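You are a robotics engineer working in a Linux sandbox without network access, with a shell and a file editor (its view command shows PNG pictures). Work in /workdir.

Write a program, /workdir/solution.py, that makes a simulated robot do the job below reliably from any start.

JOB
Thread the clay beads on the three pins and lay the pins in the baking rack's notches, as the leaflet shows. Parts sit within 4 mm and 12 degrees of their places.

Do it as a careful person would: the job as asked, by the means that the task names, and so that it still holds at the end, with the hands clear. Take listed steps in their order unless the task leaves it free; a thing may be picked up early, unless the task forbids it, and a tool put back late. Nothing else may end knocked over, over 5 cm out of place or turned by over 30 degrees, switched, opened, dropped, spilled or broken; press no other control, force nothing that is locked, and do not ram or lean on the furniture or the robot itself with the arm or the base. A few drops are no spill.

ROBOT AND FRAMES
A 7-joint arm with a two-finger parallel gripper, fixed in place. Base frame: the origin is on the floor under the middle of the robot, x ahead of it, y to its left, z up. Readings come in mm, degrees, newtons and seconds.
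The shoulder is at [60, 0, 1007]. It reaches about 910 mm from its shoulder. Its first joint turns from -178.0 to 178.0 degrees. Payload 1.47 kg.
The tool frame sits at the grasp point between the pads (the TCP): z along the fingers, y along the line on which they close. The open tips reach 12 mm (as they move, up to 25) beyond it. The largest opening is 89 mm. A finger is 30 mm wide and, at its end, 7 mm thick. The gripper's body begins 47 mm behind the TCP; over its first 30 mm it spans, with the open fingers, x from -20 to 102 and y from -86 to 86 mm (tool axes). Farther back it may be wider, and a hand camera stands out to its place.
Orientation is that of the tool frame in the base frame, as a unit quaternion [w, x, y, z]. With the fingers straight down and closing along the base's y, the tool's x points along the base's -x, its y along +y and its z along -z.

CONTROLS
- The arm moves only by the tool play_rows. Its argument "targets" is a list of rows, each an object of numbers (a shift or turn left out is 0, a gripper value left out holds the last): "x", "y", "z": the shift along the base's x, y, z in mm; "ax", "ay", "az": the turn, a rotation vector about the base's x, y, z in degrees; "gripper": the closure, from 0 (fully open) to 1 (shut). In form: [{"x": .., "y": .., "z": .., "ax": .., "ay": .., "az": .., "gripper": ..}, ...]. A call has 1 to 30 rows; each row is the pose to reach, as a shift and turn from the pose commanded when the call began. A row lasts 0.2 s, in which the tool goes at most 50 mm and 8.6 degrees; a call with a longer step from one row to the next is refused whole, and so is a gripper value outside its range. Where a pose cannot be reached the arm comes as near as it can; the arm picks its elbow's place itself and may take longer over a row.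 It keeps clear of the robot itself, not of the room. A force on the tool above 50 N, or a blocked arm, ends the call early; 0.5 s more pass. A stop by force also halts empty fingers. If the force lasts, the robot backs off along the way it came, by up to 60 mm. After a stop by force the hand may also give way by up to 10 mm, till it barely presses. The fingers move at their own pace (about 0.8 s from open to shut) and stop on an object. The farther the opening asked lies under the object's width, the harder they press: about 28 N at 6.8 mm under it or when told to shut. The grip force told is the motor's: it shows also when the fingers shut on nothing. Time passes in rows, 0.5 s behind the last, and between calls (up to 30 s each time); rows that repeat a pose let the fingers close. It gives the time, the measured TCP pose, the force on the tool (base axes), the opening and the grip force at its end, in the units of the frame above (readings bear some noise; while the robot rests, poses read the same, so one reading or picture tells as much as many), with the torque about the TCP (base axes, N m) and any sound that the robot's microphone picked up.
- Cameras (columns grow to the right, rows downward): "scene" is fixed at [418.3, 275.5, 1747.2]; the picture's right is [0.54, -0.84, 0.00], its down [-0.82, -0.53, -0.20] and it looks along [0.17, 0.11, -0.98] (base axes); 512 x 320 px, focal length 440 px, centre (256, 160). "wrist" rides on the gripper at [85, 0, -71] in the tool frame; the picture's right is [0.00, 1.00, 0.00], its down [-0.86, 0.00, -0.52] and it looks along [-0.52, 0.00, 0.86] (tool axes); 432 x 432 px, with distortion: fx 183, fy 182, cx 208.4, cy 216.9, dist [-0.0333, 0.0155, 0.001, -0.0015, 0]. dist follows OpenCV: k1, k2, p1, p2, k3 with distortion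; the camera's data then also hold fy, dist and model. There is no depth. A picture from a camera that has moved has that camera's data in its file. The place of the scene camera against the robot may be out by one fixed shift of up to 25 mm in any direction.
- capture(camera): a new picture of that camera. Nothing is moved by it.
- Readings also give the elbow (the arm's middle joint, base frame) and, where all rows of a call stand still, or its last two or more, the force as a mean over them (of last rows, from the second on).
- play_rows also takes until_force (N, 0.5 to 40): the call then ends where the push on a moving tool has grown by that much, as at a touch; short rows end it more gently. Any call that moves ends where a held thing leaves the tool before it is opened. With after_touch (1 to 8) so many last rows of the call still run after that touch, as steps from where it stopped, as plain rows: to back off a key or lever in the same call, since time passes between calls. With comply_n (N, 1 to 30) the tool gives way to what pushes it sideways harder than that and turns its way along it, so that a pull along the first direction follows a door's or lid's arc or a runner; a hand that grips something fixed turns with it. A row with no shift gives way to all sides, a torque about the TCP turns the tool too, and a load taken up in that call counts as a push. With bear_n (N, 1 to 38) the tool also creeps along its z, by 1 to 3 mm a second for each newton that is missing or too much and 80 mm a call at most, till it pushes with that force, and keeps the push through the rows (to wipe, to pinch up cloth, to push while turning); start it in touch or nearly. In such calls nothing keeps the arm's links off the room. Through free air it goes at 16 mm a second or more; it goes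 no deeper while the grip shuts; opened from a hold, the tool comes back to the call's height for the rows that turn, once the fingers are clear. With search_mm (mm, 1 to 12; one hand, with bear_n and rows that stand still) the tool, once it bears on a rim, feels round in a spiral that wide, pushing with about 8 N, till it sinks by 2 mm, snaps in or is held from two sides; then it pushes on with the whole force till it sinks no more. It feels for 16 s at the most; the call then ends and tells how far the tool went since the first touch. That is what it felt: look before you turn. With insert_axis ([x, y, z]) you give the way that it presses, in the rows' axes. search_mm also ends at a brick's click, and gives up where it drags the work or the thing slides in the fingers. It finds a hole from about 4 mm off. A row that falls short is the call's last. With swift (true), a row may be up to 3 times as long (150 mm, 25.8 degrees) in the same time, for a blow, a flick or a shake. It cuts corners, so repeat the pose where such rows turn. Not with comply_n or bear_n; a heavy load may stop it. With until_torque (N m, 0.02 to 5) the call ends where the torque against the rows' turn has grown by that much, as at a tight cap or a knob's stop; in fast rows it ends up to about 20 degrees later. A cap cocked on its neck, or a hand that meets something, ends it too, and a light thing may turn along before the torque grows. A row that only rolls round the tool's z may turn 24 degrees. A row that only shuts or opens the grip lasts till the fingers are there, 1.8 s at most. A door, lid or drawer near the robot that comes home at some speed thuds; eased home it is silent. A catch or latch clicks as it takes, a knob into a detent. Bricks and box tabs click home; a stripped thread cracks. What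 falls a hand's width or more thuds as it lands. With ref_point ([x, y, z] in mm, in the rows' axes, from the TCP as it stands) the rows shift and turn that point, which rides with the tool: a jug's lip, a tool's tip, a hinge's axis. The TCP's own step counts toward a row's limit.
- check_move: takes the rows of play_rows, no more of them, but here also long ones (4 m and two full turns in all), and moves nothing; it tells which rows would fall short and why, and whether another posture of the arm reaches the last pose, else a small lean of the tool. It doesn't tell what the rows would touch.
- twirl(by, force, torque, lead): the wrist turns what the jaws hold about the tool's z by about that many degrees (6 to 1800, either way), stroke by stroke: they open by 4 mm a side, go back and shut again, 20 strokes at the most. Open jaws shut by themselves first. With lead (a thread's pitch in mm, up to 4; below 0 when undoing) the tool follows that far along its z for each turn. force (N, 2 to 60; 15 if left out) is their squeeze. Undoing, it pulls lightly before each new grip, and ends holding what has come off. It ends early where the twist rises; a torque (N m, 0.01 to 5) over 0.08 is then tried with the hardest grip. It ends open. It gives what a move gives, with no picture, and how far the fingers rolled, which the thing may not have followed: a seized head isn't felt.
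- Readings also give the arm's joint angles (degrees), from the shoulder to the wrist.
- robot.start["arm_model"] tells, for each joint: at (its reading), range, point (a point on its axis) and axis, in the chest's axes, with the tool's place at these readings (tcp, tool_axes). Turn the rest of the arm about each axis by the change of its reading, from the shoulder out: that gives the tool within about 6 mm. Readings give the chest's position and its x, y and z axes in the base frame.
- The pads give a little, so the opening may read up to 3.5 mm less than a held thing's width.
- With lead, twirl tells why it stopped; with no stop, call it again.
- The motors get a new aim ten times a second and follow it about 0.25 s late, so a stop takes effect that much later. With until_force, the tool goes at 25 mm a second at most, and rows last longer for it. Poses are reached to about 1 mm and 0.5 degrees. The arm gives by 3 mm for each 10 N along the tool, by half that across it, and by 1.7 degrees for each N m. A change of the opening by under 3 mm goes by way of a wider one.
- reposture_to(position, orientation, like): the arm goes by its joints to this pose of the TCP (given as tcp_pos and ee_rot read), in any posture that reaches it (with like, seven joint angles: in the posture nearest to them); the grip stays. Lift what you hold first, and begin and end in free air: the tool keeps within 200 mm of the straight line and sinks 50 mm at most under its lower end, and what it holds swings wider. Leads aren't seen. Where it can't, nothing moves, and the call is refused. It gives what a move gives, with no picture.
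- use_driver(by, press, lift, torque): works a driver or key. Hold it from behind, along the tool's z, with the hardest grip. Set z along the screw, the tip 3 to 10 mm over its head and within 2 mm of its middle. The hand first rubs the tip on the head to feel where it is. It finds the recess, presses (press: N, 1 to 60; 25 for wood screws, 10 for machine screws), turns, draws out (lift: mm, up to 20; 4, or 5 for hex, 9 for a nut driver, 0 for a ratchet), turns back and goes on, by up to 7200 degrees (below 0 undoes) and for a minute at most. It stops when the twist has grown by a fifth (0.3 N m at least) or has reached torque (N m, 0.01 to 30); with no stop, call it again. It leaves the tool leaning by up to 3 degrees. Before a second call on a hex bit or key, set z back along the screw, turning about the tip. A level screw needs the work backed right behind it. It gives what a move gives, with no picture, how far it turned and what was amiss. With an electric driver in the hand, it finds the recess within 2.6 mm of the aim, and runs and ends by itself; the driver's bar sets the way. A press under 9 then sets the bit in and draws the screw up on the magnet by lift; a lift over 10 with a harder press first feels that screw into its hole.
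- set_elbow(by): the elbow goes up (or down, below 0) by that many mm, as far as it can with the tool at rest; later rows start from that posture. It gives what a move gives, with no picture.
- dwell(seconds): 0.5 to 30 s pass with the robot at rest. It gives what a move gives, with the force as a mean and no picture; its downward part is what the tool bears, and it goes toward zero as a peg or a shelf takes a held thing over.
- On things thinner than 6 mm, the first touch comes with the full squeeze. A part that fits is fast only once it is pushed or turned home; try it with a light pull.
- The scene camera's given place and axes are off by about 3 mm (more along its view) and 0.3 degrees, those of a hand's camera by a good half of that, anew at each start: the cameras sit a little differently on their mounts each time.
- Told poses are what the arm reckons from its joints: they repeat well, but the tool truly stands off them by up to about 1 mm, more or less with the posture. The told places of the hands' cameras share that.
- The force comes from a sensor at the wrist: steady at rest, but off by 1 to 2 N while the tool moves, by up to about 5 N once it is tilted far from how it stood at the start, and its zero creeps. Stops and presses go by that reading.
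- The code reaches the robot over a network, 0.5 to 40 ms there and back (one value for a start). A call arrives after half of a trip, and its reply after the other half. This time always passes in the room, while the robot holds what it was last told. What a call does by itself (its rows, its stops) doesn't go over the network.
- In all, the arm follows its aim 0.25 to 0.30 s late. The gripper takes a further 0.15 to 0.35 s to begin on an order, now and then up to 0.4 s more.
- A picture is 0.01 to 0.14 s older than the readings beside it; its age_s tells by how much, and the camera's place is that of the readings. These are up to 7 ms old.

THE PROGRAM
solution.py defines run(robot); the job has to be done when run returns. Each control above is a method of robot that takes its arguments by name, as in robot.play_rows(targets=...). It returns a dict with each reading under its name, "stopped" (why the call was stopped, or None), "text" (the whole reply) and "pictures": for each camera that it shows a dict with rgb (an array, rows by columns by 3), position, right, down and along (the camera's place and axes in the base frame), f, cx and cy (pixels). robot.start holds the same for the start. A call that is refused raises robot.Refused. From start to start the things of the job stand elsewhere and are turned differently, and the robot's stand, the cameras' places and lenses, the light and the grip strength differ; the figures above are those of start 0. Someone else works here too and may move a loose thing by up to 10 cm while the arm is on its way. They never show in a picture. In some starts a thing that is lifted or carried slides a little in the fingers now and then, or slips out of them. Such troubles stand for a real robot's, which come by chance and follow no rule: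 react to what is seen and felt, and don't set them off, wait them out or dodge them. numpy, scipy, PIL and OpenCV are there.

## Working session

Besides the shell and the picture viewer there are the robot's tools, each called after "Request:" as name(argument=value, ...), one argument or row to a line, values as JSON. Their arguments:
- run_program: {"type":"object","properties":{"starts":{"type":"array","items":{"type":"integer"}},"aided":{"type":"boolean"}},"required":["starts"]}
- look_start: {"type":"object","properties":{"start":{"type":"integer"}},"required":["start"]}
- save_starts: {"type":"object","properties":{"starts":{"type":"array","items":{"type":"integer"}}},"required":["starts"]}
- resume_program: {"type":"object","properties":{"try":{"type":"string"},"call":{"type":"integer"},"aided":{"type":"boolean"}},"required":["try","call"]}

Start 0 reads:
time_s: 0.0
tcp_pos: [463.2, -11.1, 1011.0]
ee_rot: [0.001, 0.001, 1.0, 0.004]
contact_force: [0.0, 0.0, 0.0]
wrist_torque: [0.0, 0.0, 0.0]
width: 88.7
gripper_force: 0.1
joint angles: [84.2, 60.6, -117.9, 119.9, 51.1, 96.4, 134.8]
elbow: [131.0, 237.0, 1172.0]
chest position: [-0.1, 0.0, 1007.0]
chest axes: [[1.0, 0.0, 0.0], [0.0, 1.0, 0.0], [0.0, 0.0, 1.0]]
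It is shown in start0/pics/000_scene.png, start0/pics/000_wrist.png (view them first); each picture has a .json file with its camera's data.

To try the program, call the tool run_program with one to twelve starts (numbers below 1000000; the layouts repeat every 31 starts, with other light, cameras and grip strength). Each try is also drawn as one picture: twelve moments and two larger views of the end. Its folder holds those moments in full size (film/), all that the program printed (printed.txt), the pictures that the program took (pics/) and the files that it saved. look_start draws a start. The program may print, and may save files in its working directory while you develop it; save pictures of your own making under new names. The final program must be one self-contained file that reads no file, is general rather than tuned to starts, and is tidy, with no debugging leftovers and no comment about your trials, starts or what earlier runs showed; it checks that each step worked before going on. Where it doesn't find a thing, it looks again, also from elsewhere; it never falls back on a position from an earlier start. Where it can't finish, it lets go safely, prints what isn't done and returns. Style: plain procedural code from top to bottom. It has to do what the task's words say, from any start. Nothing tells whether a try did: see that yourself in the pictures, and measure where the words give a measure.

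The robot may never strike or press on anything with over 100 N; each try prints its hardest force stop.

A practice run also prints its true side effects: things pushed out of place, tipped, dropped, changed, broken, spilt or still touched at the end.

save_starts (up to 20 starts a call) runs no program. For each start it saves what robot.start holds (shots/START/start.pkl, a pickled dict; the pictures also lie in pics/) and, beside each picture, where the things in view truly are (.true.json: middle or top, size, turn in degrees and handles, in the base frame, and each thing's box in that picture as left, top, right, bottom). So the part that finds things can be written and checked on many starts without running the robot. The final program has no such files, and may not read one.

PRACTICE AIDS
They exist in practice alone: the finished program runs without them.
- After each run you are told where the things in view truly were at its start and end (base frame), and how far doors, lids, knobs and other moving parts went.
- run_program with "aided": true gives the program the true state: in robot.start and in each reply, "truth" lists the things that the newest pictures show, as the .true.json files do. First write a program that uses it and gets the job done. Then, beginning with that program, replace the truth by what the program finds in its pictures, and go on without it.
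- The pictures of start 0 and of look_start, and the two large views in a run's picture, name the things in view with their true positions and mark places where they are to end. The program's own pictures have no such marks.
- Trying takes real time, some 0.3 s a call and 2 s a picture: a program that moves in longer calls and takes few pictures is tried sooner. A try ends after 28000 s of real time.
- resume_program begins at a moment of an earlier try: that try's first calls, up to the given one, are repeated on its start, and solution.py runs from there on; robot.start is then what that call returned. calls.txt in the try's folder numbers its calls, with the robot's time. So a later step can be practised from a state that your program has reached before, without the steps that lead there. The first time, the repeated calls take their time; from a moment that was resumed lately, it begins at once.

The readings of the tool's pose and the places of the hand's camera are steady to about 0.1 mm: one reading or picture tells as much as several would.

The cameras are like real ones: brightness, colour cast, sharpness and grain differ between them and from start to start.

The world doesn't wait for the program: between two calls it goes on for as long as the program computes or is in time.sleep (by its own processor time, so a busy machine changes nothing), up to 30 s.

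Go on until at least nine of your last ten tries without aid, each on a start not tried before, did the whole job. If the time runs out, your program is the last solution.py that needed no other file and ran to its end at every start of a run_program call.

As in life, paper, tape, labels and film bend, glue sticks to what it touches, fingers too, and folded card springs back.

```bash
cd /workdir; ls -laR . | head -50; cat start0/pics/*.json; nproc; free -g; python3 -c "import cv2, numpy, scipy; print(cv2.__version__, numpy.__version__, scipy.__version__)"
```

```text
.:
total 16
drwxr-xr-x  4 agent agent 4096 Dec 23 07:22 .
drwxr-xr-x 22 root  root  4096 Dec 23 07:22 ..
drwxr-xr-x  2 agent agent 4096 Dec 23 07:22 pics
drwxr-xr-x  3 agent agent 4096 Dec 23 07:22 start0

./pics:
total 8
drwxr-xr-x 2 agent agent 4096 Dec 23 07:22 .
drwxr-xr-x 4 agent agent 4096 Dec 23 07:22 ..

./start0:
total 12
drwxr-xr-x 3 agent agent 4096 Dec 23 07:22 .
drwxr-xr-x 4 agent agent 4096 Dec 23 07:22 ..
drwxr-xr-x 2 agent agent 4096 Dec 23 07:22 pics

./start0/pics:
total 492
drwxr-xr-x 2 agent agent   4096 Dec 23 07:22 .
drwxr-xr-x 3 agent agent   4096 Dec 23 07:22 ..
-rw-r--r-- 1 agent agent    196 Jan  1  1970 000_scene.json
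-rw-r--r-- 1 agent agent 225027 Jan  1  1970 000_scene.png
-rw-r--r-- 1 agent agent    269 Jan  1  1970 000_wrist.json
-rw-r--r-- 1 agent agent 260553 Jan  1  1970 000_wrist.png
{"position": [418.3, 275.5, 1747.2], "right": [0.5448, -0.8386, 0.0], "down": [-0.8209, -0.5332, -0.2045], "along": [0.1715, 0.1114, -0.9789], "f": 439.6, "cx": 256.0, "cy": 160.0, "age_s": 0.097}{"position": [378.2, -11.3, 1082.4], "right": [0.0006, 1.0, 0.0066], "down": [0.8553, -0.0039, 0.518], "along": [0.518, 0.0054, -0.8553], "f": 183.0, "cx": 208.4, "cy": 216.9, "fy": 182.0, "dist": [-0.0333, 0.0155, 0.001, -0.0015, 0], "model": "radial", "age_s": 0.037}2
               total        used        free      shared  buff/cache   available
Mem:               3           0           3           0           0           3
Swap:              0           0           0
4.12.0 2.3.5 1.16.1
```

View /workdir/start0/pics/000_scene.png

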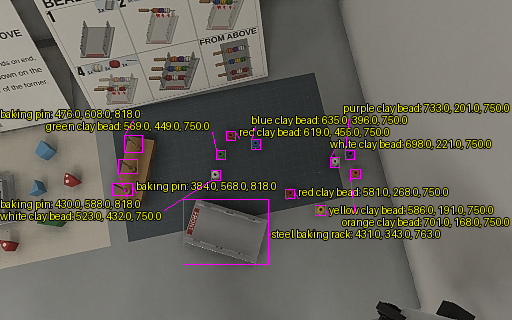

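View /workdir/start0/pics/000_wrist.png

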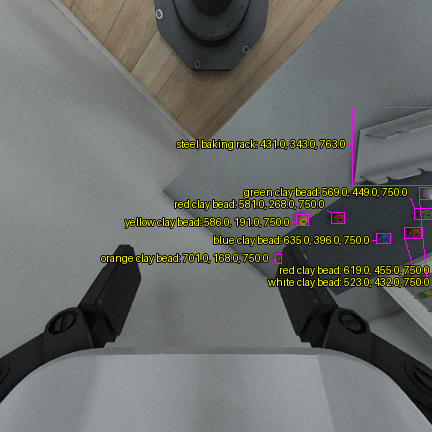

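Request:
save_starts(
  starts=[0,1,2,3,4,5,6,7,8,9,10,11,12,13,14,15,16,17,18,19],
)

```text
shots/0: start.pkl, pics/000_scene.true.json, pics/000_wrist.true.json
shots/1: start.pkl, pics/000_scene.true.json, pics/000_wrist.true.json
shots/2: start.pkl, pics/000_scene.true.json, pics/000_wrist.true.json
shots/3: start.pkl, pics/000_scene.true.json, pics/000_wrist.true.json
shots/4: start.pkl, pics/000_scene.true.json, pics/000_wrist.true.json
shots/5: start.pkl, pics/000_scene.true.json, pics/000_wrist.true.json
shots/6: start.pkl, pics/000_scene.true.json, pics/000_wrist.true.json
shots/7: start.pkl, pics/000_scene.true.json, pics/000_wrist.true.json
shots/8: start.pkl, pics/000_scene.true.json, pics/000_wrist.true.json
shots/9: start.pkl, pics/000_scene.true.json, pics/000_wrist.true.json
shots/10: start.pkl, pics/000_scene.true.json, pics/000_wrist.true.json
shots/11: start.pkl, pics/000_scene.true.json, pics/000_wrist.true.json
shots/12: start.pkl, pics/000_scene.true.json, pics/000_wrist.true.json
shots/13: start.pkl, pics/000_scene.true.json, pics/000_wrist.true.json
shots/14: start.pkl, pics/000_scene.true.json, pics/000_wrist.true.json
shots/15: start.pkl, pics/000_scene.true.json, pics/000_wrist.true.json
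shots/16: start.pkl, pics/000_scene.true.json, pics/000_wrist.true.json
shots/17: start.pkl, pics/000_scene.true.json, pics/000_wrist.true.json
shots/18: start.pkl, pics/000_scene.true.json, pics/000_wrist.true.json
shots/19: start.pkl, pics/000_scene.true.json, pics/000_wrist.true.json
```

Request:
look_start(
  start=1,
)

```text
time_s: 0.0
tcp_pos: [212.4, -455.1, 1018.9]
ee_rot: [0.0, -0.001, 1.0, 0.0]
contact_force: [0.0, 0.0, 0.0]
wrist_torque: [0.0, 0.0, 0.0]
width: 88.8
gripper_force: 0.0
joint angles: [-70.2, 0.4, -1.3, 107.9, 0.0, 71.7, 108.4]
elbow: [76.9, -51.9, 1299.8]
chest position: [-0.1, 0.1, 1007.0]
chest axes: [[1.0, 0.0004, 0.0], [-0.0004, 1.0, 0.0], [0.0, 0.0, 1.0]]
pictures: runs/002_start1/pics/000_scene.png, runs/002_start1/pics/000_wrist.png
```

```bash
cd /workdir; ls . shots/0 shots/0/pics runs/*; cat shots/0/pics/000_scene.true.json; python3 -c "
import pickle
d=pickle.load(open('shots/0/start.pkl','rb'))
for k,v in d.items():
    if k=='pictures':
        for c,p in v.items(): print(c,{a:(b if a!='rgb' else b.shape) for a,b in p.items()})
    else: print(k,repr(v))
"
```

```text
.:
pics
runs
shots
start0

runs/002_start1:
pics

shots/0:
pics
start.pkl

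shots/0/pics:
000_scene.json
000_scene.png
000_scene.true.json
000_wrist.json
000_wrist.png
000_wrist.true.json
{"time_s": 0.0, "things": [{"name": "steel baking rack", "centre": [431.0, 343.0, 763.0], "size": [100.0, 170.0, 46.0], "yaw": -163.0, "tilt": 0, "foot_top_z": [740.0, 786.0], "box": [183, 199, 268, 264]}, {"name": "baking pin", "centre": [384.0, 568.0, 818.0], "size": [12.0, 12.0, 136.0], "yaw": -66.0, "tilt": 0, "foot_top_z": [750.0, 886.0], "box": [112, 183, 132, 195]}, {"name": "red clay bead", "centre": [581.0, 268.0, 750.0], "size": [21.0, 20.0, 20.0], "yaw": -149.0, "tilt": 0, "foot_top_z": [740.0, 760.0], "box": [285, 189, 294, 198]}, {"name": "white clay bead", "centre": [698.0, 221.0, 750.0], "size": [21.0, 20.0, 20.0], "yaw": 45.0, "tilt": 0, "foot_top_z": [740.0, 760.0], "box": [330, 157, 339, 167]}, {"name": "red clay bead", "centre": [619.0, 455.0, 750.0], "size": [21.0, 20.0, 20.0], "yaw": -33.0, "tilt": 0, "foot_top_z": [740.0, 760.0], "box": [226, 131, 235, 140]}, {"name": "baking pin", "centre": [430.0, 588.0, 818.0], "size": [12.0, 12.0, 136.0], "yaw": -66.0, "tilt": 0, "foot_top_z": [750.0, 886.0], "box": [118, 159, 137, 173]}, {"name": "blue clay bead", "centre": [635.0, 396.0, 750.0], "size": [21.0, 20.0, 20.0], "yaw": 122.0, "tilt": 0, "foot_top_z": [740.0, 760.0], "box": [251, 139, 260, 149]}, {"name": "yellow clay bead", "centre": [586.0, 191.0, 750.0], "size": [21.0, 20.0, 20.0], "yaw": 166.0, "tilt": 0, "foot_top_z": [740.0, 760.0], "box": [315, 205, 325, 215]}, {"name": "green clay bead", "centre": [569.0, 449.0, 750.0], "size": [21.0, 20.0, 20.0], "yaw": -55.0, "tilt": 0, "foot_top_z": [740.0, 760.0], "box": [216, 150, 225, 159]}, {"name": "baking pin", "centre": [476.0, 608.0, 818.0], "size": [12.0, 12.0, 136.0], "yaw": -66.0, "tilt":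 0, "foot_top_z": [750.0, 886.0], "box": [124, 135, 142, 152]}, {"name": "orange clay bead", "centre": [701.0, 168.0, 750.0], "size": [21.0, 20.0, 20.0], "yaw": -60.0, "tilt": 0, "foot_top_z": [740.0, 760.0], "box": [350, 169, 360, 178]}, {"name": "purple clay bead", "centre": [733.0, 201.0, 750.0], "size": [21.0, 20.0, 20.0], "yaw": 62.0, "tilt": 0, "foot_top_z": [740.0, 760.0], "box": [345, 150, 354, 159]}, {"name": "white clay bead", "centre": [523.0, 432.0, 750.0], "size": [21.0, 20.0, 20.0], "yaw": 93.0, "tilt": 0, "foot_top_z": [740.0, 760.0], "box": [211, 170, 220, 180]}]}stopped None
text 'time_s: 0.0\ntcp_pos: [463.2, -11.1, 1011.0]\nee_rot: [0.001, 0.001, 1.0, 0.004]\ncontact_force: [0.0, 0.0, 0.0]\nwrist_torque: [0.0, 0.0, 0.0]\nwidth: 88.7\ngripper_force: 0.1\njoint angles: [84.2, 60.6, -117.9, 119.9, 51.1, 96.4, 134.8]\nelbow: [131.0, 237.0, 1172.0]\nchest position: [-0.1, 0.0, 1007.0]\nchest axes: [[1.0, 0.0, 0.0], [0.0, 1.0, 0.0], [0.0, 0.0, 1.0]]'
time_s 0.0
tcp_pos [463.2, -11.1, 1011.0]
ee_rot [0.001, 0.001, 1.0, 0.004]
contact_force [0.0, 0.0, 0.0]
wrist_torque [0.0, 0.0, 0.0]
width 88.7
gripper_force 0.1
joint angles [84.2, 60.6, -117.9, 119.9, 51.1, 96.4, 134.8]
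elbow [131.0, 237.0, 1172.0]
chest position [-0.1, 0.0, 1007.0]
chest axes [[1.0, 0.0, 0.0], [0.0, 1.0, 0.0], [0.0, 0.0, 1.0]]
scene {'position': array([ 418.3,  275.5, 1747.2]), 'right': array([ 0.5448, -0.8386,  0.    ]), 'down': array([-0.8209, -0.5332, -0.2045]), 'along': array([ 0.1715,  0.1114, -0.9789]), 'f': 439.6, 'cx': 256.0, 'cy': 160.0, 'age_s': 0.097, 'rgb': (320, 512, 3)}
wrist {'position': array([ 378.2,  -11.3, 1082.4]), 'right': array([6.0e-04, 1.0e+00, 6.6e-03]), 'down': array([ 0.8553, -0.0039,  0.518 ]), 'along': array([ 0.518 ,  0.0054, -0.8553]), 'f': 183.0, 'cx': 208.4, 'cy': 216.9, 'fy': 182.0, 'dist': array([-0.0333,  0.0155,  0.001 , -0.0015,  0.    ]), 'model': 'radial', 'age_s': 0.037, 'rgb': (432, 432, 3)}
arm_model {'at': [84.21, 60.59, -117.86, 119.85, 51.14, 96.43, 134.82], 'range': [[-175.0, 175.0], [-116.0, 118.0], [-175.0, 175.0], [-3.0, 181.0], [-175.0, 175.0], [-95.0, 178.0], [-175.0, 175.0]], 'point': [[60.0, 0.0, 0.0], [60.0, 0.0, 0.0], [85.8, 253.9, 143.9], [130.7, 237.3, 165.2], [409.1, 41.2, 251.1], [409.1, 41.2, 251.1], [462.8, -12.1, 153.9]], 'axis': [[0.0, 0.0, 1.0], [-0.9949, 0.1009, 0.0], [0.0879, 0.8667, 0.491], [0.5087, 0.3847, -0.7702], [0.699, -0.7068, 0.1086], [0.7105, 0.7036, 0.0061], [0.0019, 0.0067, -1.0]], 'slides': [False, False, False, False, False, False, False], 'tcp': [463.0, -11.1, 4.1], 'tool_axes': [[-1.0, 0.0018, -0.0019], [0.0017, 1.0, 0.0067], [0.0019, 0.0067, -1.0]]}
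```

View /workdir/runs/002_start1/pics/000_scene.png

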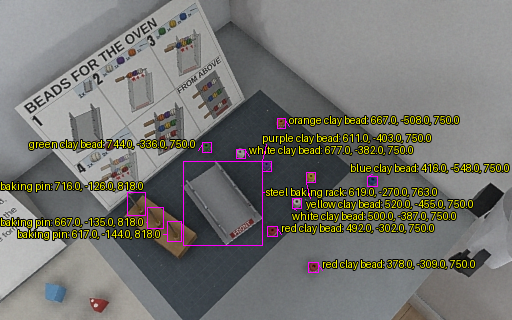

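```bash
cd /workdir; mkdir -p dev view; cat > dev/montage.py <<'E'
import sys, cv2, numpy as np
def montage(ims, cols):
    h=max(i.shape[0] for i in ims); w=max(i.shape[1] for i in ims)
    rows=(len(ims)+cols-1)//cols
    M=np.zeros((rows*h,cols*w,3),np.uint8)
    for k,i in enumerate(ims):
        M[k//cols*h:k//cols*h+i.shape[0],k%cols*w:k%cols*w+i.shape[1]]=i
    return M
if __name__=='__main__':
    out=sys.argv[1]; cols=int(sys.argv[2]); sc=float(sys.argv[3])
    ims=[]
    for f in sys.argv[4:]:
        i=cv2.imread(f); i=cv2.resize(i,None,fx=sc,fy=sc,interpolation=cv2.INTER_CUBIC)
        cv2.putText(i,f[-32:],(3,12),0,0.4,(0,255,255),1); ims.append(i)
    cv2.imwrite(out,montage(ims,cols))
E
python3 dev/montage.py view/m1.png 3 1 shots/{0..11}/pics/000_scene.png; python3 dev/montage.py view/m2.png 3 1 shots/{12..19}/pics/000_scene.png;  python3 dev/montage.py view/a.png 1 3 shots/1/pics/000_scene.png
```

```text
(no output)
```

View /workdir/view/m1.png

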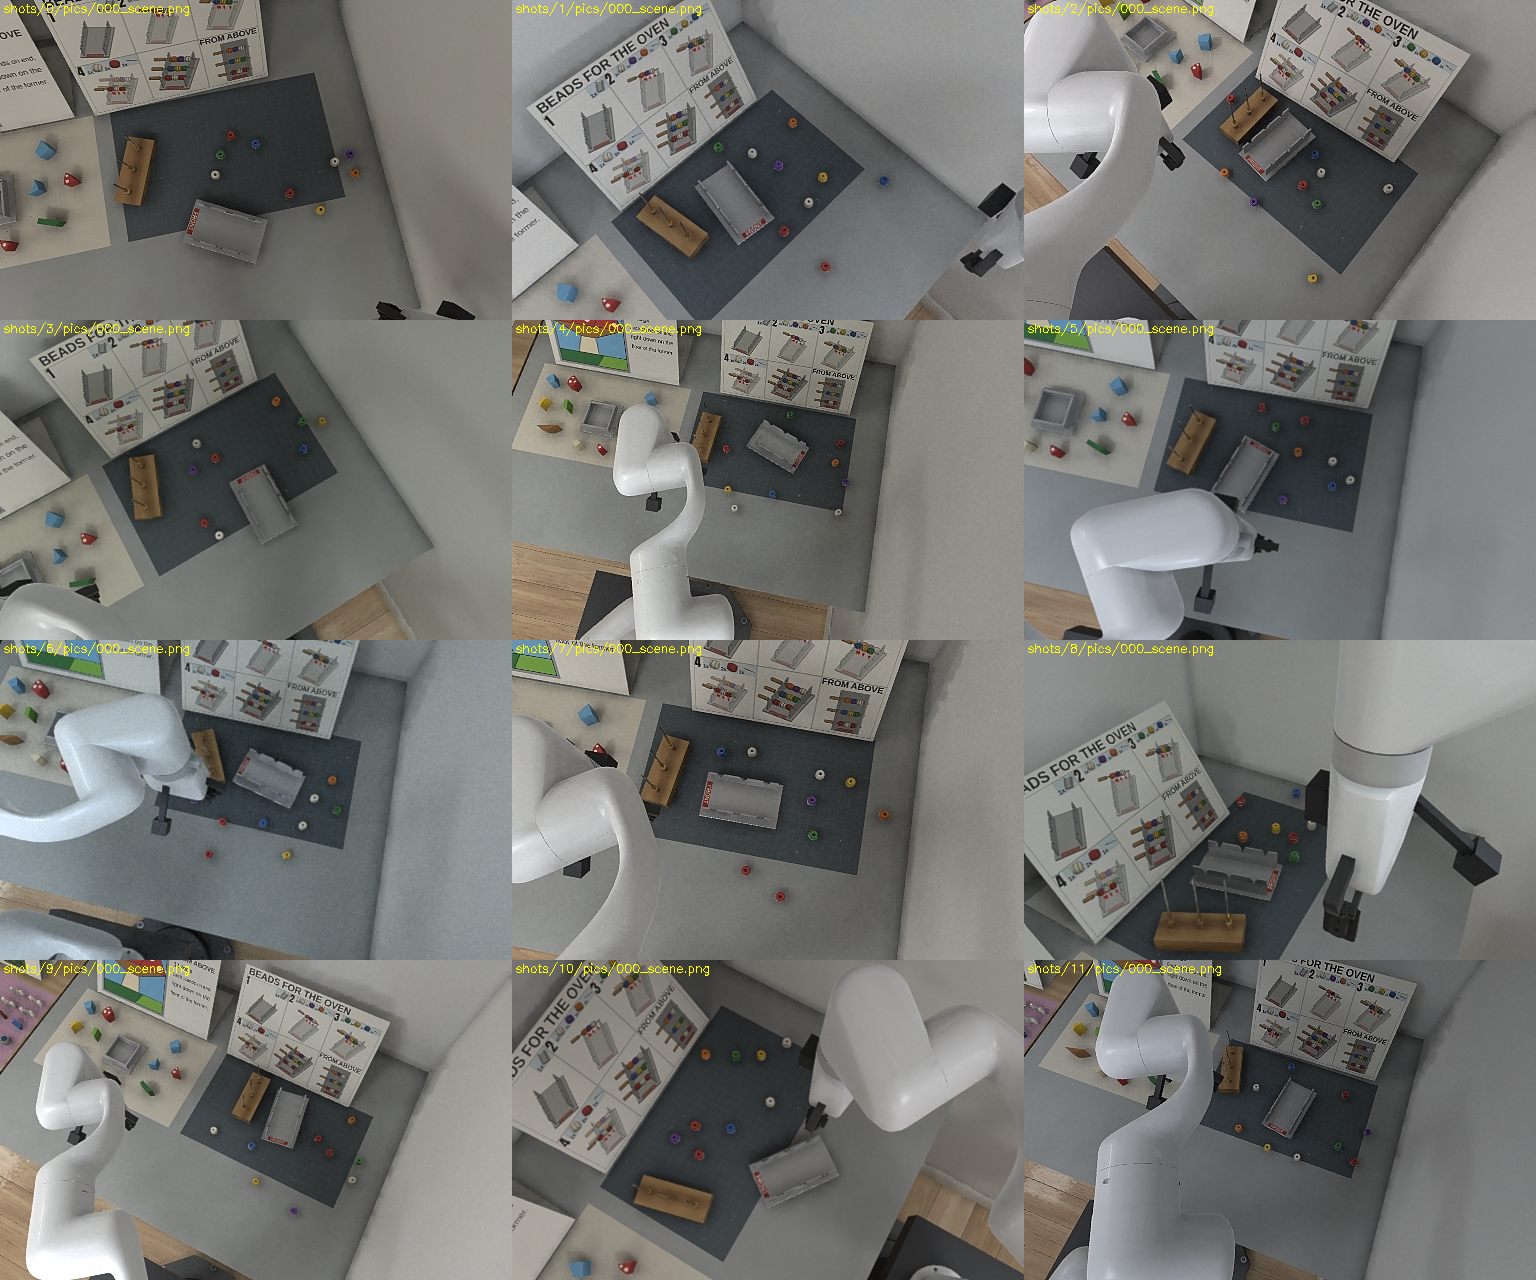

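View /workdir/view/a.png

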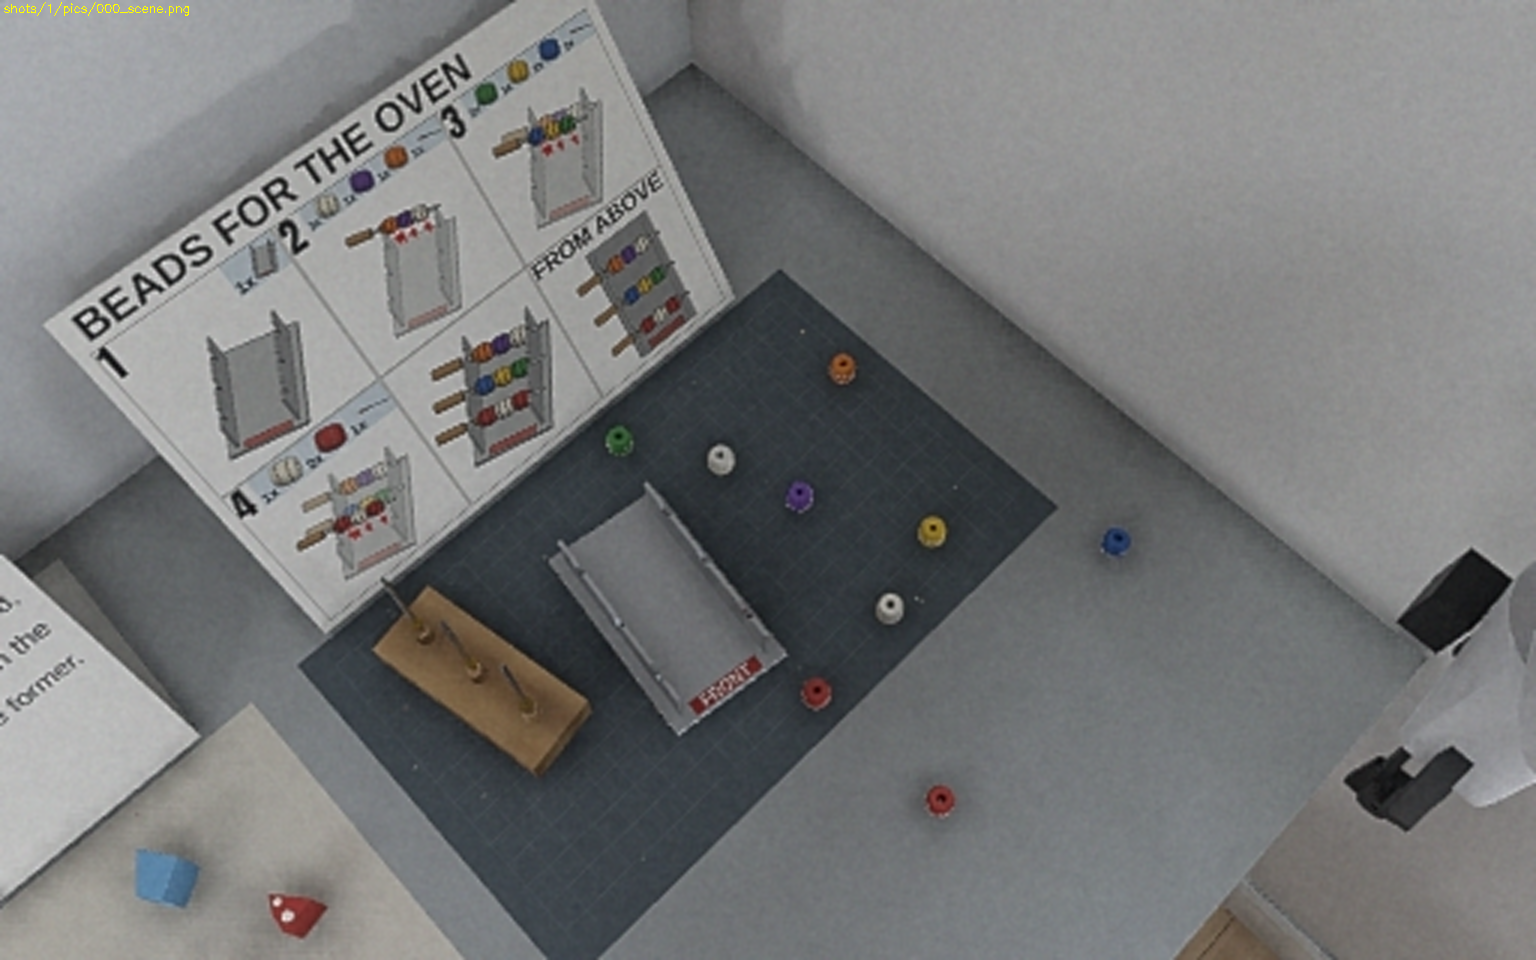

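Request:
save_starts(
  starts=[20,21,22,23,24,25,26,27,28,29,30,31,32,33,34,35,36,37,38,39],
)

```text
shots/20: start.pkl, pics/000_scene.true.json, pics/000_wrist.true.json
shots/21: start.pkl, pics/000_scene.true.json, pics/000_wrist.true.json
shots/22: start.pkl, pics/000_scene.true.json, pics/000_wrist.true.json
shots/23: start.pkl, pics/000_scene.true.json, pics/000_wrist.true.json
shots/24: start.pkl, pics/000_scene.true.json, pics/000_wrist.true.json
shots/25: start.pkl, pics/000_scene.true.json, pics/000_wrist.true.json
shots/26: start.pkl, pics/000_scene.true.json, pics/000_wrist.true.json
shots/27: start.pkl, pics/000_scene.true.json, pics/000_wrist.true.json
shots/28: start.pkl, pics/000_scene.true.json, pics/000_wrist.true.json
shots/29: start.pkl, pics/000_scene.true.json, pics/000_wrist.true.json
shots/30: start.pkl, pics/000_scene.true.json, pics/000_wrist.true.json
shots/31: start.pkl, pics/000_scene.true.json, pics/000_wrist.true.json
shots/32: start.pkl, pics/000_scene.true.json, pics/000_wrist.true.json
shots/33: start.pkl, pics/000_scene.true.json, pics/000_wrist.true.json
shots/34: start.pkl, pics/000_scene.true.json, pics/000_wrist.true.json
shots/35: start.pkl, pics/000_scene.true.json, pics/000_wrist.true.json
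shots/36: start.pkl, pics/000_scene.true.json, pics/000_wrist.true.json
shots/37: start.pkl, pics/000_scene.true.json, pics/000_wrist.true.json
shots/38: start.pkl, pics/000_scene.true.json, pics/000_wrist.true.json
shots/39: start.pkl, pics/000_scene.true.json, pics/000_wrist.true.json
```

```bash
cd /workdir; python3 dev/montage.py view/m2.png 3 1 shots/{12..23}/pics/000_scene.png; python3 dev/montage.py view/m3.png 3 1 shots/{24..35}/pics/000_scene.png; cat > dev/stats.py <<'E'
import json,pickle,numpy as np
for s in range(40):
    T=json.load(open(f'shots/{s}/pics/000_scene.true.json'))['things']
    W=json.load(open(f'shots/{s}/pics/000_wrist.true.json'))['things']
    d=pickle.load(open(f'shots/{s}/start.pkl','rb'))
    seen={}
    for t in T+W: seen[(t['name'],tuple(t['centre']))]=t
    T=list(seen.values())
    rack=[t for t in T if 'rack' in t['name']]
    pins=[t for t in T if 'pin' in t['name']]
    beads=[t for t in T if 'bead' in t['name']]
    oth=[t['name'] for t in T if t not in rack+pins+beads]
    r=[np.hypot(t['centre'][0]-60,t['centre'][1]) for t in beads]
    print(s,'sh',d['chest position'][2],'tcp',d['tcp_pos'],'rack',[(t['centre'],t['yaw']) for t in rack],'pins',[(t['centre'][:2]) for t in pins],[t['yaw'] for t in pins][:1],len(beads),'r %.0f %.0f'%(min(r),max(r)),set(t['tilt'] for t in beads),set(tuple(t['size']) for t in T),oth, 'cam',d['pictures']['scene']['position'],d['pictures']['scene']['f'])
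E
python3 dev/stats.py
```

```text
0 sh 1007.0 tcp [463.2, -11.1, 1011.0] rack [([431.0, 343.0, 763.0], -163.0)] pins [[384.0, 568.0], [430.0, 588.0], [476.0, 608.0]] [-66.0] 9 r 560 721 {0} {(100.0, 170.0, 46.0), (21.0, 20.0, 20.0), (12.0, 12.0, 136.0)} [] cam [ 418.3  275.5 1747.2] 439.6
1 sh 1007.0 tcp [212.4, -455.1, 1018.9] rack [([619.0, -270.0, 763.0], -97.0)] pins [[617.0, -144.0], [667.0, -135.0], [716.0, -126.0]] [-80.0] 9 r 443 792 {0} {(100.0, 170.0, 46.0), (21.0, 20.0, 20.0), (12.0, 12.0, 136.0)} [] cam [ 317.7  -82.5 1686.2] 439.6
2 sh 1006.9 tcp [388.2, 130.1, 1044.5] rack [([610.0, 63.0, 763.0], -95.0)] pins [[572.0, 165.0], [622.0, 165.0], [672.0, 165.0], [622.0, 165.0]] [-90.0] 9 r 403 668 {0} {(60.0, 150.0, 28.0), (100.0, 170.0, 46.0), (28.0, 23.0, 40.0), (21.0, 20.0, 20.0), (47.0, 12.0, 40.0), (12.0, 12.0, 136.0)} ['dark green clay log', 'medium red clay log'] cam [ 350.4 -179.4 1618.3] 378.4
3 sh 1006.9 tcp [468.8, 143.0, 1045.9] rack [([494.0, -244.0, 763.0], 88.0)] pins [[622.0, 1.0], [669.0, -17.0], [716.0, -35.0]] [-111.0] 9 r 435 759 {0} {(20.0, 22.0, 40.0), (100.0, 170.0, 46.0), (28.0, 23.0, 40.0), (21.0, 20.0, 20.0), (47.0, 12.0, 40.0), (12.0, 12.0, 136.0)} ['dark green clay log', 'medium red clay log', 'small red clay log'] cam [ 395.5 -144.5 1715. ] 400.5
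4 sh 1007.1 tcp [390.9, -18.7, 1064.4] rack [([632.0, -218.0, 763.0], -21.0)] pins [[566.0, 9.0], [616.0, 6.0], [666.0, 4.0], [616.0, 6.0]] [-93.0] 9 r 377 741 {0} {(60.0, 150.0, 28.0), (100.0, 170.0, 46.0), (28.0, 23.0, 40.0), (21.0, 20.0, 20.0), (47.0, 12.0, 40.0), (12.0, 12.0, 136.0)} ['dark green clay log', 'medium red clay log'] cam [ 140.5 -296.3 2021.4] 439.6
5 sh 1007.0 tcp [441.5, -140.2, 1023.1] rack [([606.0, -107.0, 763.0], 72.0)] pins [[605.0, 48.0], [653.0, 37.0], [702.0, 25.0], [653.0, 37.0]] [-103.0] 9 r 413 745 {0} {(60.0, 150.0, 28.0), (100.0, 170.0, 46.0), (21.0, 20.0, 20.0), (12.0, 12.0, 136.0)} [] cam [ 449.5 -220.5 1652. ] 369.9
6 sh 1007.0 tcp [455.6, -83.0, 999.8] rack [([608.0, -221.0, 763.0], 167.0)] pins [[579.0, -73.0], [624.0, -50.0], [668.0, -28.0], [624.0, -50.0]] [-63.0] 9 r 338 696 {0} {(60.0, 150.0, 28.0), (100.0, 170.0, 46.0), (28.0, 23.0, 40.0), (21.0, 20.0, 20.0), (47.0, 12.0, 40.0), (12.0, 12.0, 136.0)} ['medium red clay log', 'dark green clay log'] cam [ 273.6 -248.  1680.9] 373.1
7 sh 1006.8 tcp [474.0, 37.4, 998.7] rack [([581.0, -122.0, 763.0], -179.0)] pins [[564.0, 58.0], [614.0, 53.0], [664.0, 48.0], [614.0, 53.0]] [-96.0] 9 r 407 699 {0} {(60.0, 150.0, 28.0), (100.0, 170.0, 46.0), (28.0, 23.0, 40.0), (21.0, 20.0, 20.0), (47.0, 12.0, 40.0), (12.0, 12.0, 136.0)} ['medium red clay log', 'dark green clay log'] cam [ 383.5 -202.2 1643.2] 416.8
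8 sh 1006.9 tcp [381.6, 89.6, 1070.2] rack [([685.0, -131.0, 763.0], -77.0)] pins [[615.0, 2.0], [660.0, 24.0], [705.0, 45.0], [660.0, 24.0]] [-64.0] 9 r 465 819 {0} {(60.0, 150.0, 28.0), (100.0, 170.0, 46.0), (28.0, 23.0, 40.0), (21.0, 20.0, 20.0), (47.0, 12.0, 40.0), (12.0, 12.0, 136.0)} ['dark green clay log', 'medium red clay log'] cam [ 327.3  392.2 1411.4] 439.6
9 sh 1007.0 tcp [422.5, 273.4, 1038.6] rack [([701.0, -57.0, 763.0], -82.0)] pins [[661.0, 61.0], [711.0, 63.0], [761.0, 64.0]] [-88.0] 9 r 430 762 {0} {(20.0, 22.0, 40.0), (100.0, 170.0, 46.0), (28.0, 23.0, 40.0), (21.0, 20.0, 20.0), (47.0, 12.0, 40.0), (12.0, 12.0, 136.0)} ['dark green clay log', 'small red clay log', 'medium red clay log'] cam [ 244.3 -193.3 2002.9] 439.6
10 sh 1007.2 tcp [433.0, -163.0, 1055.4] rack [([433.0, -82.0, 763.0], 144.0)] pins [[572.0, 85.0], [621.0, 97.0], [669.0, 109.0], [621.0, 97.0]] [-76.0] 9 r 528 712 {0} {(60.0, 150.0, 28.0), (100.0, 170.0, 46.0), (21.0, 20.0, 20.0), (12.0, 12.0, 136.0)} [] cam [ 399.    78.3 1695.9] 439.6
11 sh 1007.1 tcp [478.5, -22.2, 1034.1] rack [([607.0, -209.0, 763.0], -99.0)] pins [[618.0, -10.0], [665.0, 5.0], [713.0, 20.0], [665.0, 5.0]] [-72.0] 9 r 443 738 {0} {(60.0, 150.0, 28.0), (100.0, 170.0, 46.0), (28.0, 23.0, 40.0), (21.0, 20.0, 20.0), (47.0, 12.0, 40.0), (12.0, 12.0, 136.0)} ['medium red clay log', 'dark green clay log'] cam [ 253.8 -294.2 1653.9] 320.2
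12 sh 1007.0 tcp [457.1, 73.8, 1056.0] rack [([494.0, -123.0, 763.0], 165.0)] pins [[667.0, -104.0], [717.0, -103.0], [767.0, -102.0]] [-89.0] 9 r 481 766 {0} {(20.0, 22.0, 40.0), (100.0, 170.0, 46.0), (28.0, 23.0, 40.0), (21.0, 20.0, 20.0), (47.0, 12.0, 40.0), (12.0, 12.0, 136.0)} ['dark green clay log', 'small red clay log', 'medium red clay log'] cam [ 205.3  473.4 1113. ] 439.6
13 sh 1007.0 tcp [184.0, -424.6, 1018.9] rack [([622.0, -185.0, 763.0], -90.0)] pins [[591.0, -40.0], [640.0, -30.0], [689.0, -20.0]] [-78.0] 9 r 439 817 {0} {(100.0, 170.0, 46.0), (21.0, 20.0, 20.0), (12.0, 12.0, 136.0)} [] cam [ 283.6 -162.6 1717. ] 358.6
14 sh 1006.9 tcp [407.6, -320.6, 1044.4] rack [([616.0, -213.0, 763.0], 87.0)] pins [[587.0, 52.0], [637.0, 47.0], [686.0, 41.0]] [-96.0] 9 r 357 689 {0} {(100.0, 170.0, 46.0), (21.0, 20.0, 20.0), (12.0, 12.0, 136.0)} [] cam [ 375.3   -9.7 1682.7] 437.3
15 sh 1007.2 tcp [441.1, -300.7, 1052.6] rack [([613.0, -174.0, 763.0], -3.0)] pins [[623.0, 49.0], [670.0, 33.0], [717.0, 17.0]] [-109.0] 9 r 431 741 {0} {(100.0, 170.0, 46.0), (21.0, 20.0, 20.0), (12.0, 12.0, 136.0)} [] cam [ 277.8   60.2 1652.8] 439.6
16 sh 1007.1 tcp [300.1, -308.7, 1006.4] rack [([674.0, -213.0, 763.0], -95.0)] pins [[628.0, -60.0], [678.0, -61.0], [728.0, -62.0]] [-91.0] 9 r 429 748 {0} {(100.0, 170.0, 46.0), (21.0, 20.0, 20.0), (12.0, 12.0, 136.0)} [] cam [ 357.8 -321.4 1634.5] 357.0
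17 sh 1007.0 tcp [485.6, -33.6, 991.2] rack [([623.0, -230.0, 763.0], -97.0)] pins [[626.0, -15.0], [673.0, 2.0], [721.0, 18.0], [673.0, 2.0]] [-71.0] 9 r 412 725 {0} {(60.0, 150.0, 28.0), (100.0, 170.0, 46.0), (28.0, 23.0, 40.0), (21.0, 20.0, 20.0), (47.0, 12.0, 40.0), (12.0, 12.0, 136.0)} ['medium red clay log', 'dark green clay log'] cam [ 386.4 -336.7 1642.6] 297.6
18 sh 1007.1 tcp [371.5, 124.3, 1075.3] rack [([647.0, -199.0, 763.0], -115.0)] pins [[454.0, -46.0], [501.0, -30.0], [548.0, -13.0], [501.0, -30.0]] [-71.0] 9 r 434 819 {0} {(20.0, 22.0, 40.0), (60.0, 150.0, 28.0), (100.0, 170.0, 46.0), (21.0, 20.0, 20.0), (47.0, 12.0, 40.0), (12.0, 12.0, 136.0)} ['dark green clay log', 'small red clay log'] cam [ 301.4 -343.4 1736.5] 426.2
19 sh 1006.9 tcp [452.7, 97.4, 1048.1] rack [([501.0, -54.0, 763.0], 92.0)] pins [[512.0, 70.0], [561.0, 61.0], [610.0, 52.0], [561.0, 61.0]] [-100.0] 9 r 425 684 {0} {(60.0, 150.0, 28.0), (100.0, 170.0, 46.0), (28.0, 23.0, 40.0), (21.0, 20.0, 20.0), (47.0, 12.0, 40.0), (12.0, 12.0, 136.0)} ['dark green clay log', 'medium red clay log'] cam [ 285.6 -304.8 1662.2] 355.4
20 sh 1007.0 tcp [390.9, 27.4, 1058.5] rack [([662.0, 6.0, 763.0], -70.0)] pins [[554.0, 147.0], [604.0, 155.0], [653.0, 163.0], [604.0, 155.0]] [-81.0] 9 r 367 685 {0} {(60.0, 150.0, 28.0), (100.0, 170.0, 46.0), (21.0, 20.0, 20.0), (12.0, 12.0, 136.0)} [] cam [ 367.8   45.3 1659. ] 439.6
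21 sh 1007.1 tcp [305.3, -273.5, 996.8] rack [([694.0, -27.0, 763.0], -83.0)] pins [[555.0, 132.0], [604.0, 140.0], [653.0, 149.0]] [-80.0] 9 r 468 686 {0} {(100.0, 170.0, 46.0), (21.0, 20.0, 20.0), (12.0, 12.0, 136.0)} [] cam [ 442.8  178.8 1641.5] 376.6
22 sh 1006.9 tcp [457.9, -67.3, 1073.2] rack [([599.0, -37.0, 763.0], 90.0)] pins [[572.0, 65.0], [622.0, 65.0], [672.0, 65.0], [622.0, 65.0]] [-90.0] 9 r 396 752 {0} {(60.0, 150.0, 28.0), (100.0, 170.0, 46.0), (21.0, 20.0, 20.0), (12.0, 12.0, 136.0)} [] cam [ 401.8 -142.2 1682.6] 439.6
23 sh 1007.1 tcp [460.1, 47.5, 1016.7] rack [([432.0, -266.0, 763.0], -22.0)] pins [[596.0, 60.0], [645.0, 49.0], [694.0, 37.0], [645.0, 49.0]] [-103.0] 9 r 503 809 {0} {(60.0, 150.0, 28.0), (100.0, 170.0, 46.0), (28.0, 23.0, 40.0), (21.0, 20.0, 20.0), (47.0, 12.0, 40.0), (12.0, 12.0, 136.0)} ['dark green clay log', 'medium red clay log'] cam [ 345.4 -134.9 1752.9] 439.6
24 sh 1007.0 tcp [444.6, -129.1, 1025.0] rack [([647.0, -211.0, 763.0], 85.0)] pins [[515.0, 17.0], [562.0, 2.0], [610.0, -13.0], [562.0, 2.0]] [-108.0] 9 r 387 671 {0} {(60.0, 150.0, 28.0), (100.0, 170.0, 46.0), (28.0, 23.0, 40.0), (21.0, 20.0, 20.0), (47.0, 12.0, 40.0), (12.0, 12.0, 136.0)} ['medium red clay log', 'dark green clay log'] cam [ 341.9 -195.8 1755.8] 400.5
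25 sh 1006.9 tcp [417.9, -260.6, 1044.3] rack [([624.0, -226.0, 763.0], -84.0)] pins [[477.0, -84.0], [523.0, -65.0], [569.0, -45.0], [523.0, -65.0]] [-67.0] 9 r 477 770 {0} {(60.0, 150.0, 28.0), (100.0, 170.0, 46.0), (21.0, 20.0, 20.0), (12.0, 12.0, 136.0)} [] cam [ 396.3  -40.5 1687.8] 337.0
26 sh 1007.2 tcp [222.1, -375.1, 1000.0] rack [([658.0, -200.0, 763.0], -84.0)] pins [[485.0, -17.0], [535.0, -24.0], [584.0, -31.0]] [-98.0] 9 r 457 767 {0} {(100.0, 170.0, 46.0), (21.0, 20.0, 20.0), (12.0, 12.0, 136.0)} [] cam [ 203.3 -270.7 1660.5] 439.6
27 sh 1007.2 tcp [457.0, -74.8, 1054.8] rack [([562.0, 20.0, 763.0], 77.0)] pins [[567.0, 142.0], [616.0, 153.0], [664.0, 163.0], [616.0, 153.0]] [-78.0] 9 r 418 684 {0} {(60.0, 150.0, 28.0), (100.0, 170.0, 46.0), (21.0, 20.0, 20.0), (12.0, 12.0, 136.0)} [] cam [ 385.7 -138.8 1682.1] 405.0
28 sh 1007.2 tcp [457.8, -41.1, 1063.7] rack [([605.0, -20.0, 763.0], -119.0)] pins [[619.0, 167.0], [669.0, 162.0], [719.0, 156.0], [669.0, 162.0]] [-96.0] 9 r 517 809 {0} {(60.0, 150.0, 28.0), (100.0, 170.0, 46.0), (21.0, 20.0, 20.0), (12.0, 12.0, 136.0)} [] cam [ 449.5  185.4 1687.6] 439.6
29 sh 1007.0 tcp [341.0, -393.2, 1065.9] rack [([672.0, -235.0, 763.0], -90.0)] pins [[553.0, -26.0], [591.0, -57.0], [630.0, -89.0]] [-129.0] 9 r 525 831 {0} {(100.0, 170.0, 46.0), (21.0, 20.0, 20.0), (12.0, 12.0, 136.0)} [] cam [ 434.  -340.8 1712.2] 395.8
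30 sh 1006.9 tcp [454.5, 86.2, 1047.5] rack [([601.0, -201.0, 763.0], -83.0)] pins [[582.0, -10.0], [626.0, 12.0], [671.0, 35.0], [626.0, 12.0]] [-63.0] 9 r 393 746 {0} {(60.0, 150.0, 28.0), (100.0, 170.0, 46.0), (28.0, 23.0, 40.0), (21.0, 20.0, 20.0), (47.0, 12.0, 40.0), (12.0, 12.0, 136.0)} ['dark green clay log', 'medium red clay log'] cam [ 409.9 -255.7 1666.7] 351.0
31 sh 1006.9 tcp [442.4, 299.4, 1009.2] rack [([431.0, 343.0, 763.0], -163.0)] pins [[384.0, 568.0], [430.0, 588.0], [476.0, 608.0], [430.0, 588.0]] [-66.0] 9 r 560 721 {0} {(60.0, 150.0, 28.0), (100.0, 170.0, 46.0), (21.0, 20.0, 20.0), (12.0, 12.0, 136.0)} [] cam [ -58.9  546.6 1490. ] 439.6
32 sh 1007.1 tcp [446.9, 120.1, 1016.1] rack [([619.0, -270.0, 763.0], -97.0)] pins [[617.0, -144.0], [667.0, -135.0], [716.0, -126.0]] [-80.0] 9 r 443 792 {0} {(21.0, 17.0, 40.0), (20.0, 22.0, 40.0), (100.0, 170.0, 46.0), (21.0, 20.0, 20.0), (47.0, 12.0, 40.0), (12.0, 12.0, 136.0)} ['dark green clay log', 'small red clay log', 'cream clay log'] cam [ 287.8    9.2 1753.6] 439.6
33 sh 1007.0 tcp [224.4, -228.0, 1055.9] rack [([610.0, 63.0, 763.0], -95.0)] pins [[572.0, 165.0], [622.0, 165.0], [672.0, 165.0]] [-90.0] 9 r 403 668 {0} {(100.0, 170.0, 46.0), (21.0, 20.0, 20.0), (12.0, 12.0, 136.0)} [] cam [ 238.2   55.  1686.8] 439.6
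34 sh 1007.1 tcp [373.9, -116.7, 1080.0] rack [([494.0, -244.0, 763.0], 88.0)] pins [[622.0, 1.0], [669.0, -17.0], [716.0, -35.0]] [-111.0] 9 r 435 759 {0} {(100.0, 170.0, 46.0), (21.0, 20.0, 20.0), (12.0, 12.0, 136.0)} [] cam [ 348.6 -401.3 1687.6] 352.5
35 sh 1007.1 tcp [198.2, -443.4, 1078.7] rack [([632.0, -218.0, 763.0], -21.0)] pins [[566.0, 9.0], [616.0, 6.0], [666.0, 4.0]] [-93.0] 9 r 377 741 {0} {(100.0, 170.0, 46.0), (21.0, 20.0, 20.0), (12.0, 12.0, 136.0)} [] cam [ 262.8   30.  1666.7] 358.9
36 sh 1006.9 tcp [235.9, -321.2, 1035.8] rack [([606.0, -107.0, 763.0], 72.0)] pins [[605.0, 48.0], [653.0, 37.0], [702.0, 25.0]] [-103.0] 9 r 413 745 {0} {(100.0, 170.0, 46.0), (21.0, 20.0, 20.0), (12.0, 12.0, 136.0)} [] cam [ 414.6  -42.9 1698.1] 422.6
37 sh 1006.8 tcp [205.6, -336.2, 991.8] rack [([608.0, -221.0, 763.0], 167.0)] pins [[579.0, -73.0], [624.0, -50.0], [668.0, -28.0]] [-63.0] 9 r 338 696 {0} {(100.0, 170.0, 46.0), (21.0, 20.0, 20.0), (12.0, 12.0, 136.0)} [] cam [ 297.9 -325.9 1694.4] 384.5
38 sh 1007.1 tcp [453.1, 266.4, 1003.2] rack [([581.0, -122.0, 763.0], -179.0)] pins [[564.0, 58.0], [614.0, 53.0], [664.0, 48.0]] [-96.0] 9 r 407 699 {0} {(20.0, 22.0, 40.0), (25.0, 25.0, 40.0), (100.0, 170.0, 46.0), (21.0, 20.0, 20.0), (47.0, 12.0, 40.0), (12.0, 12.0, 136.0)} ['dark green clay log', 'small red clay log', 'curved blue clay log'] cam [  51.1  550.8 1068.7] 439.6
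39 sh 1007.1 tcp [218.1, -341.7, 998.9] rack [([685.0, -131.0, 763.0], -77.0)] pins [[615.0, 2.0], [660.0, 24.0], [705.0, 45.0]] [-64.0] 9 r 465 819 {0} {(100.0, 170.0, 46.0), (21.0, 20.0, 20.0), (12.0, 12.0, 136.0)} [] cam [ 292.8  -26.  1715.3] 439.6
```

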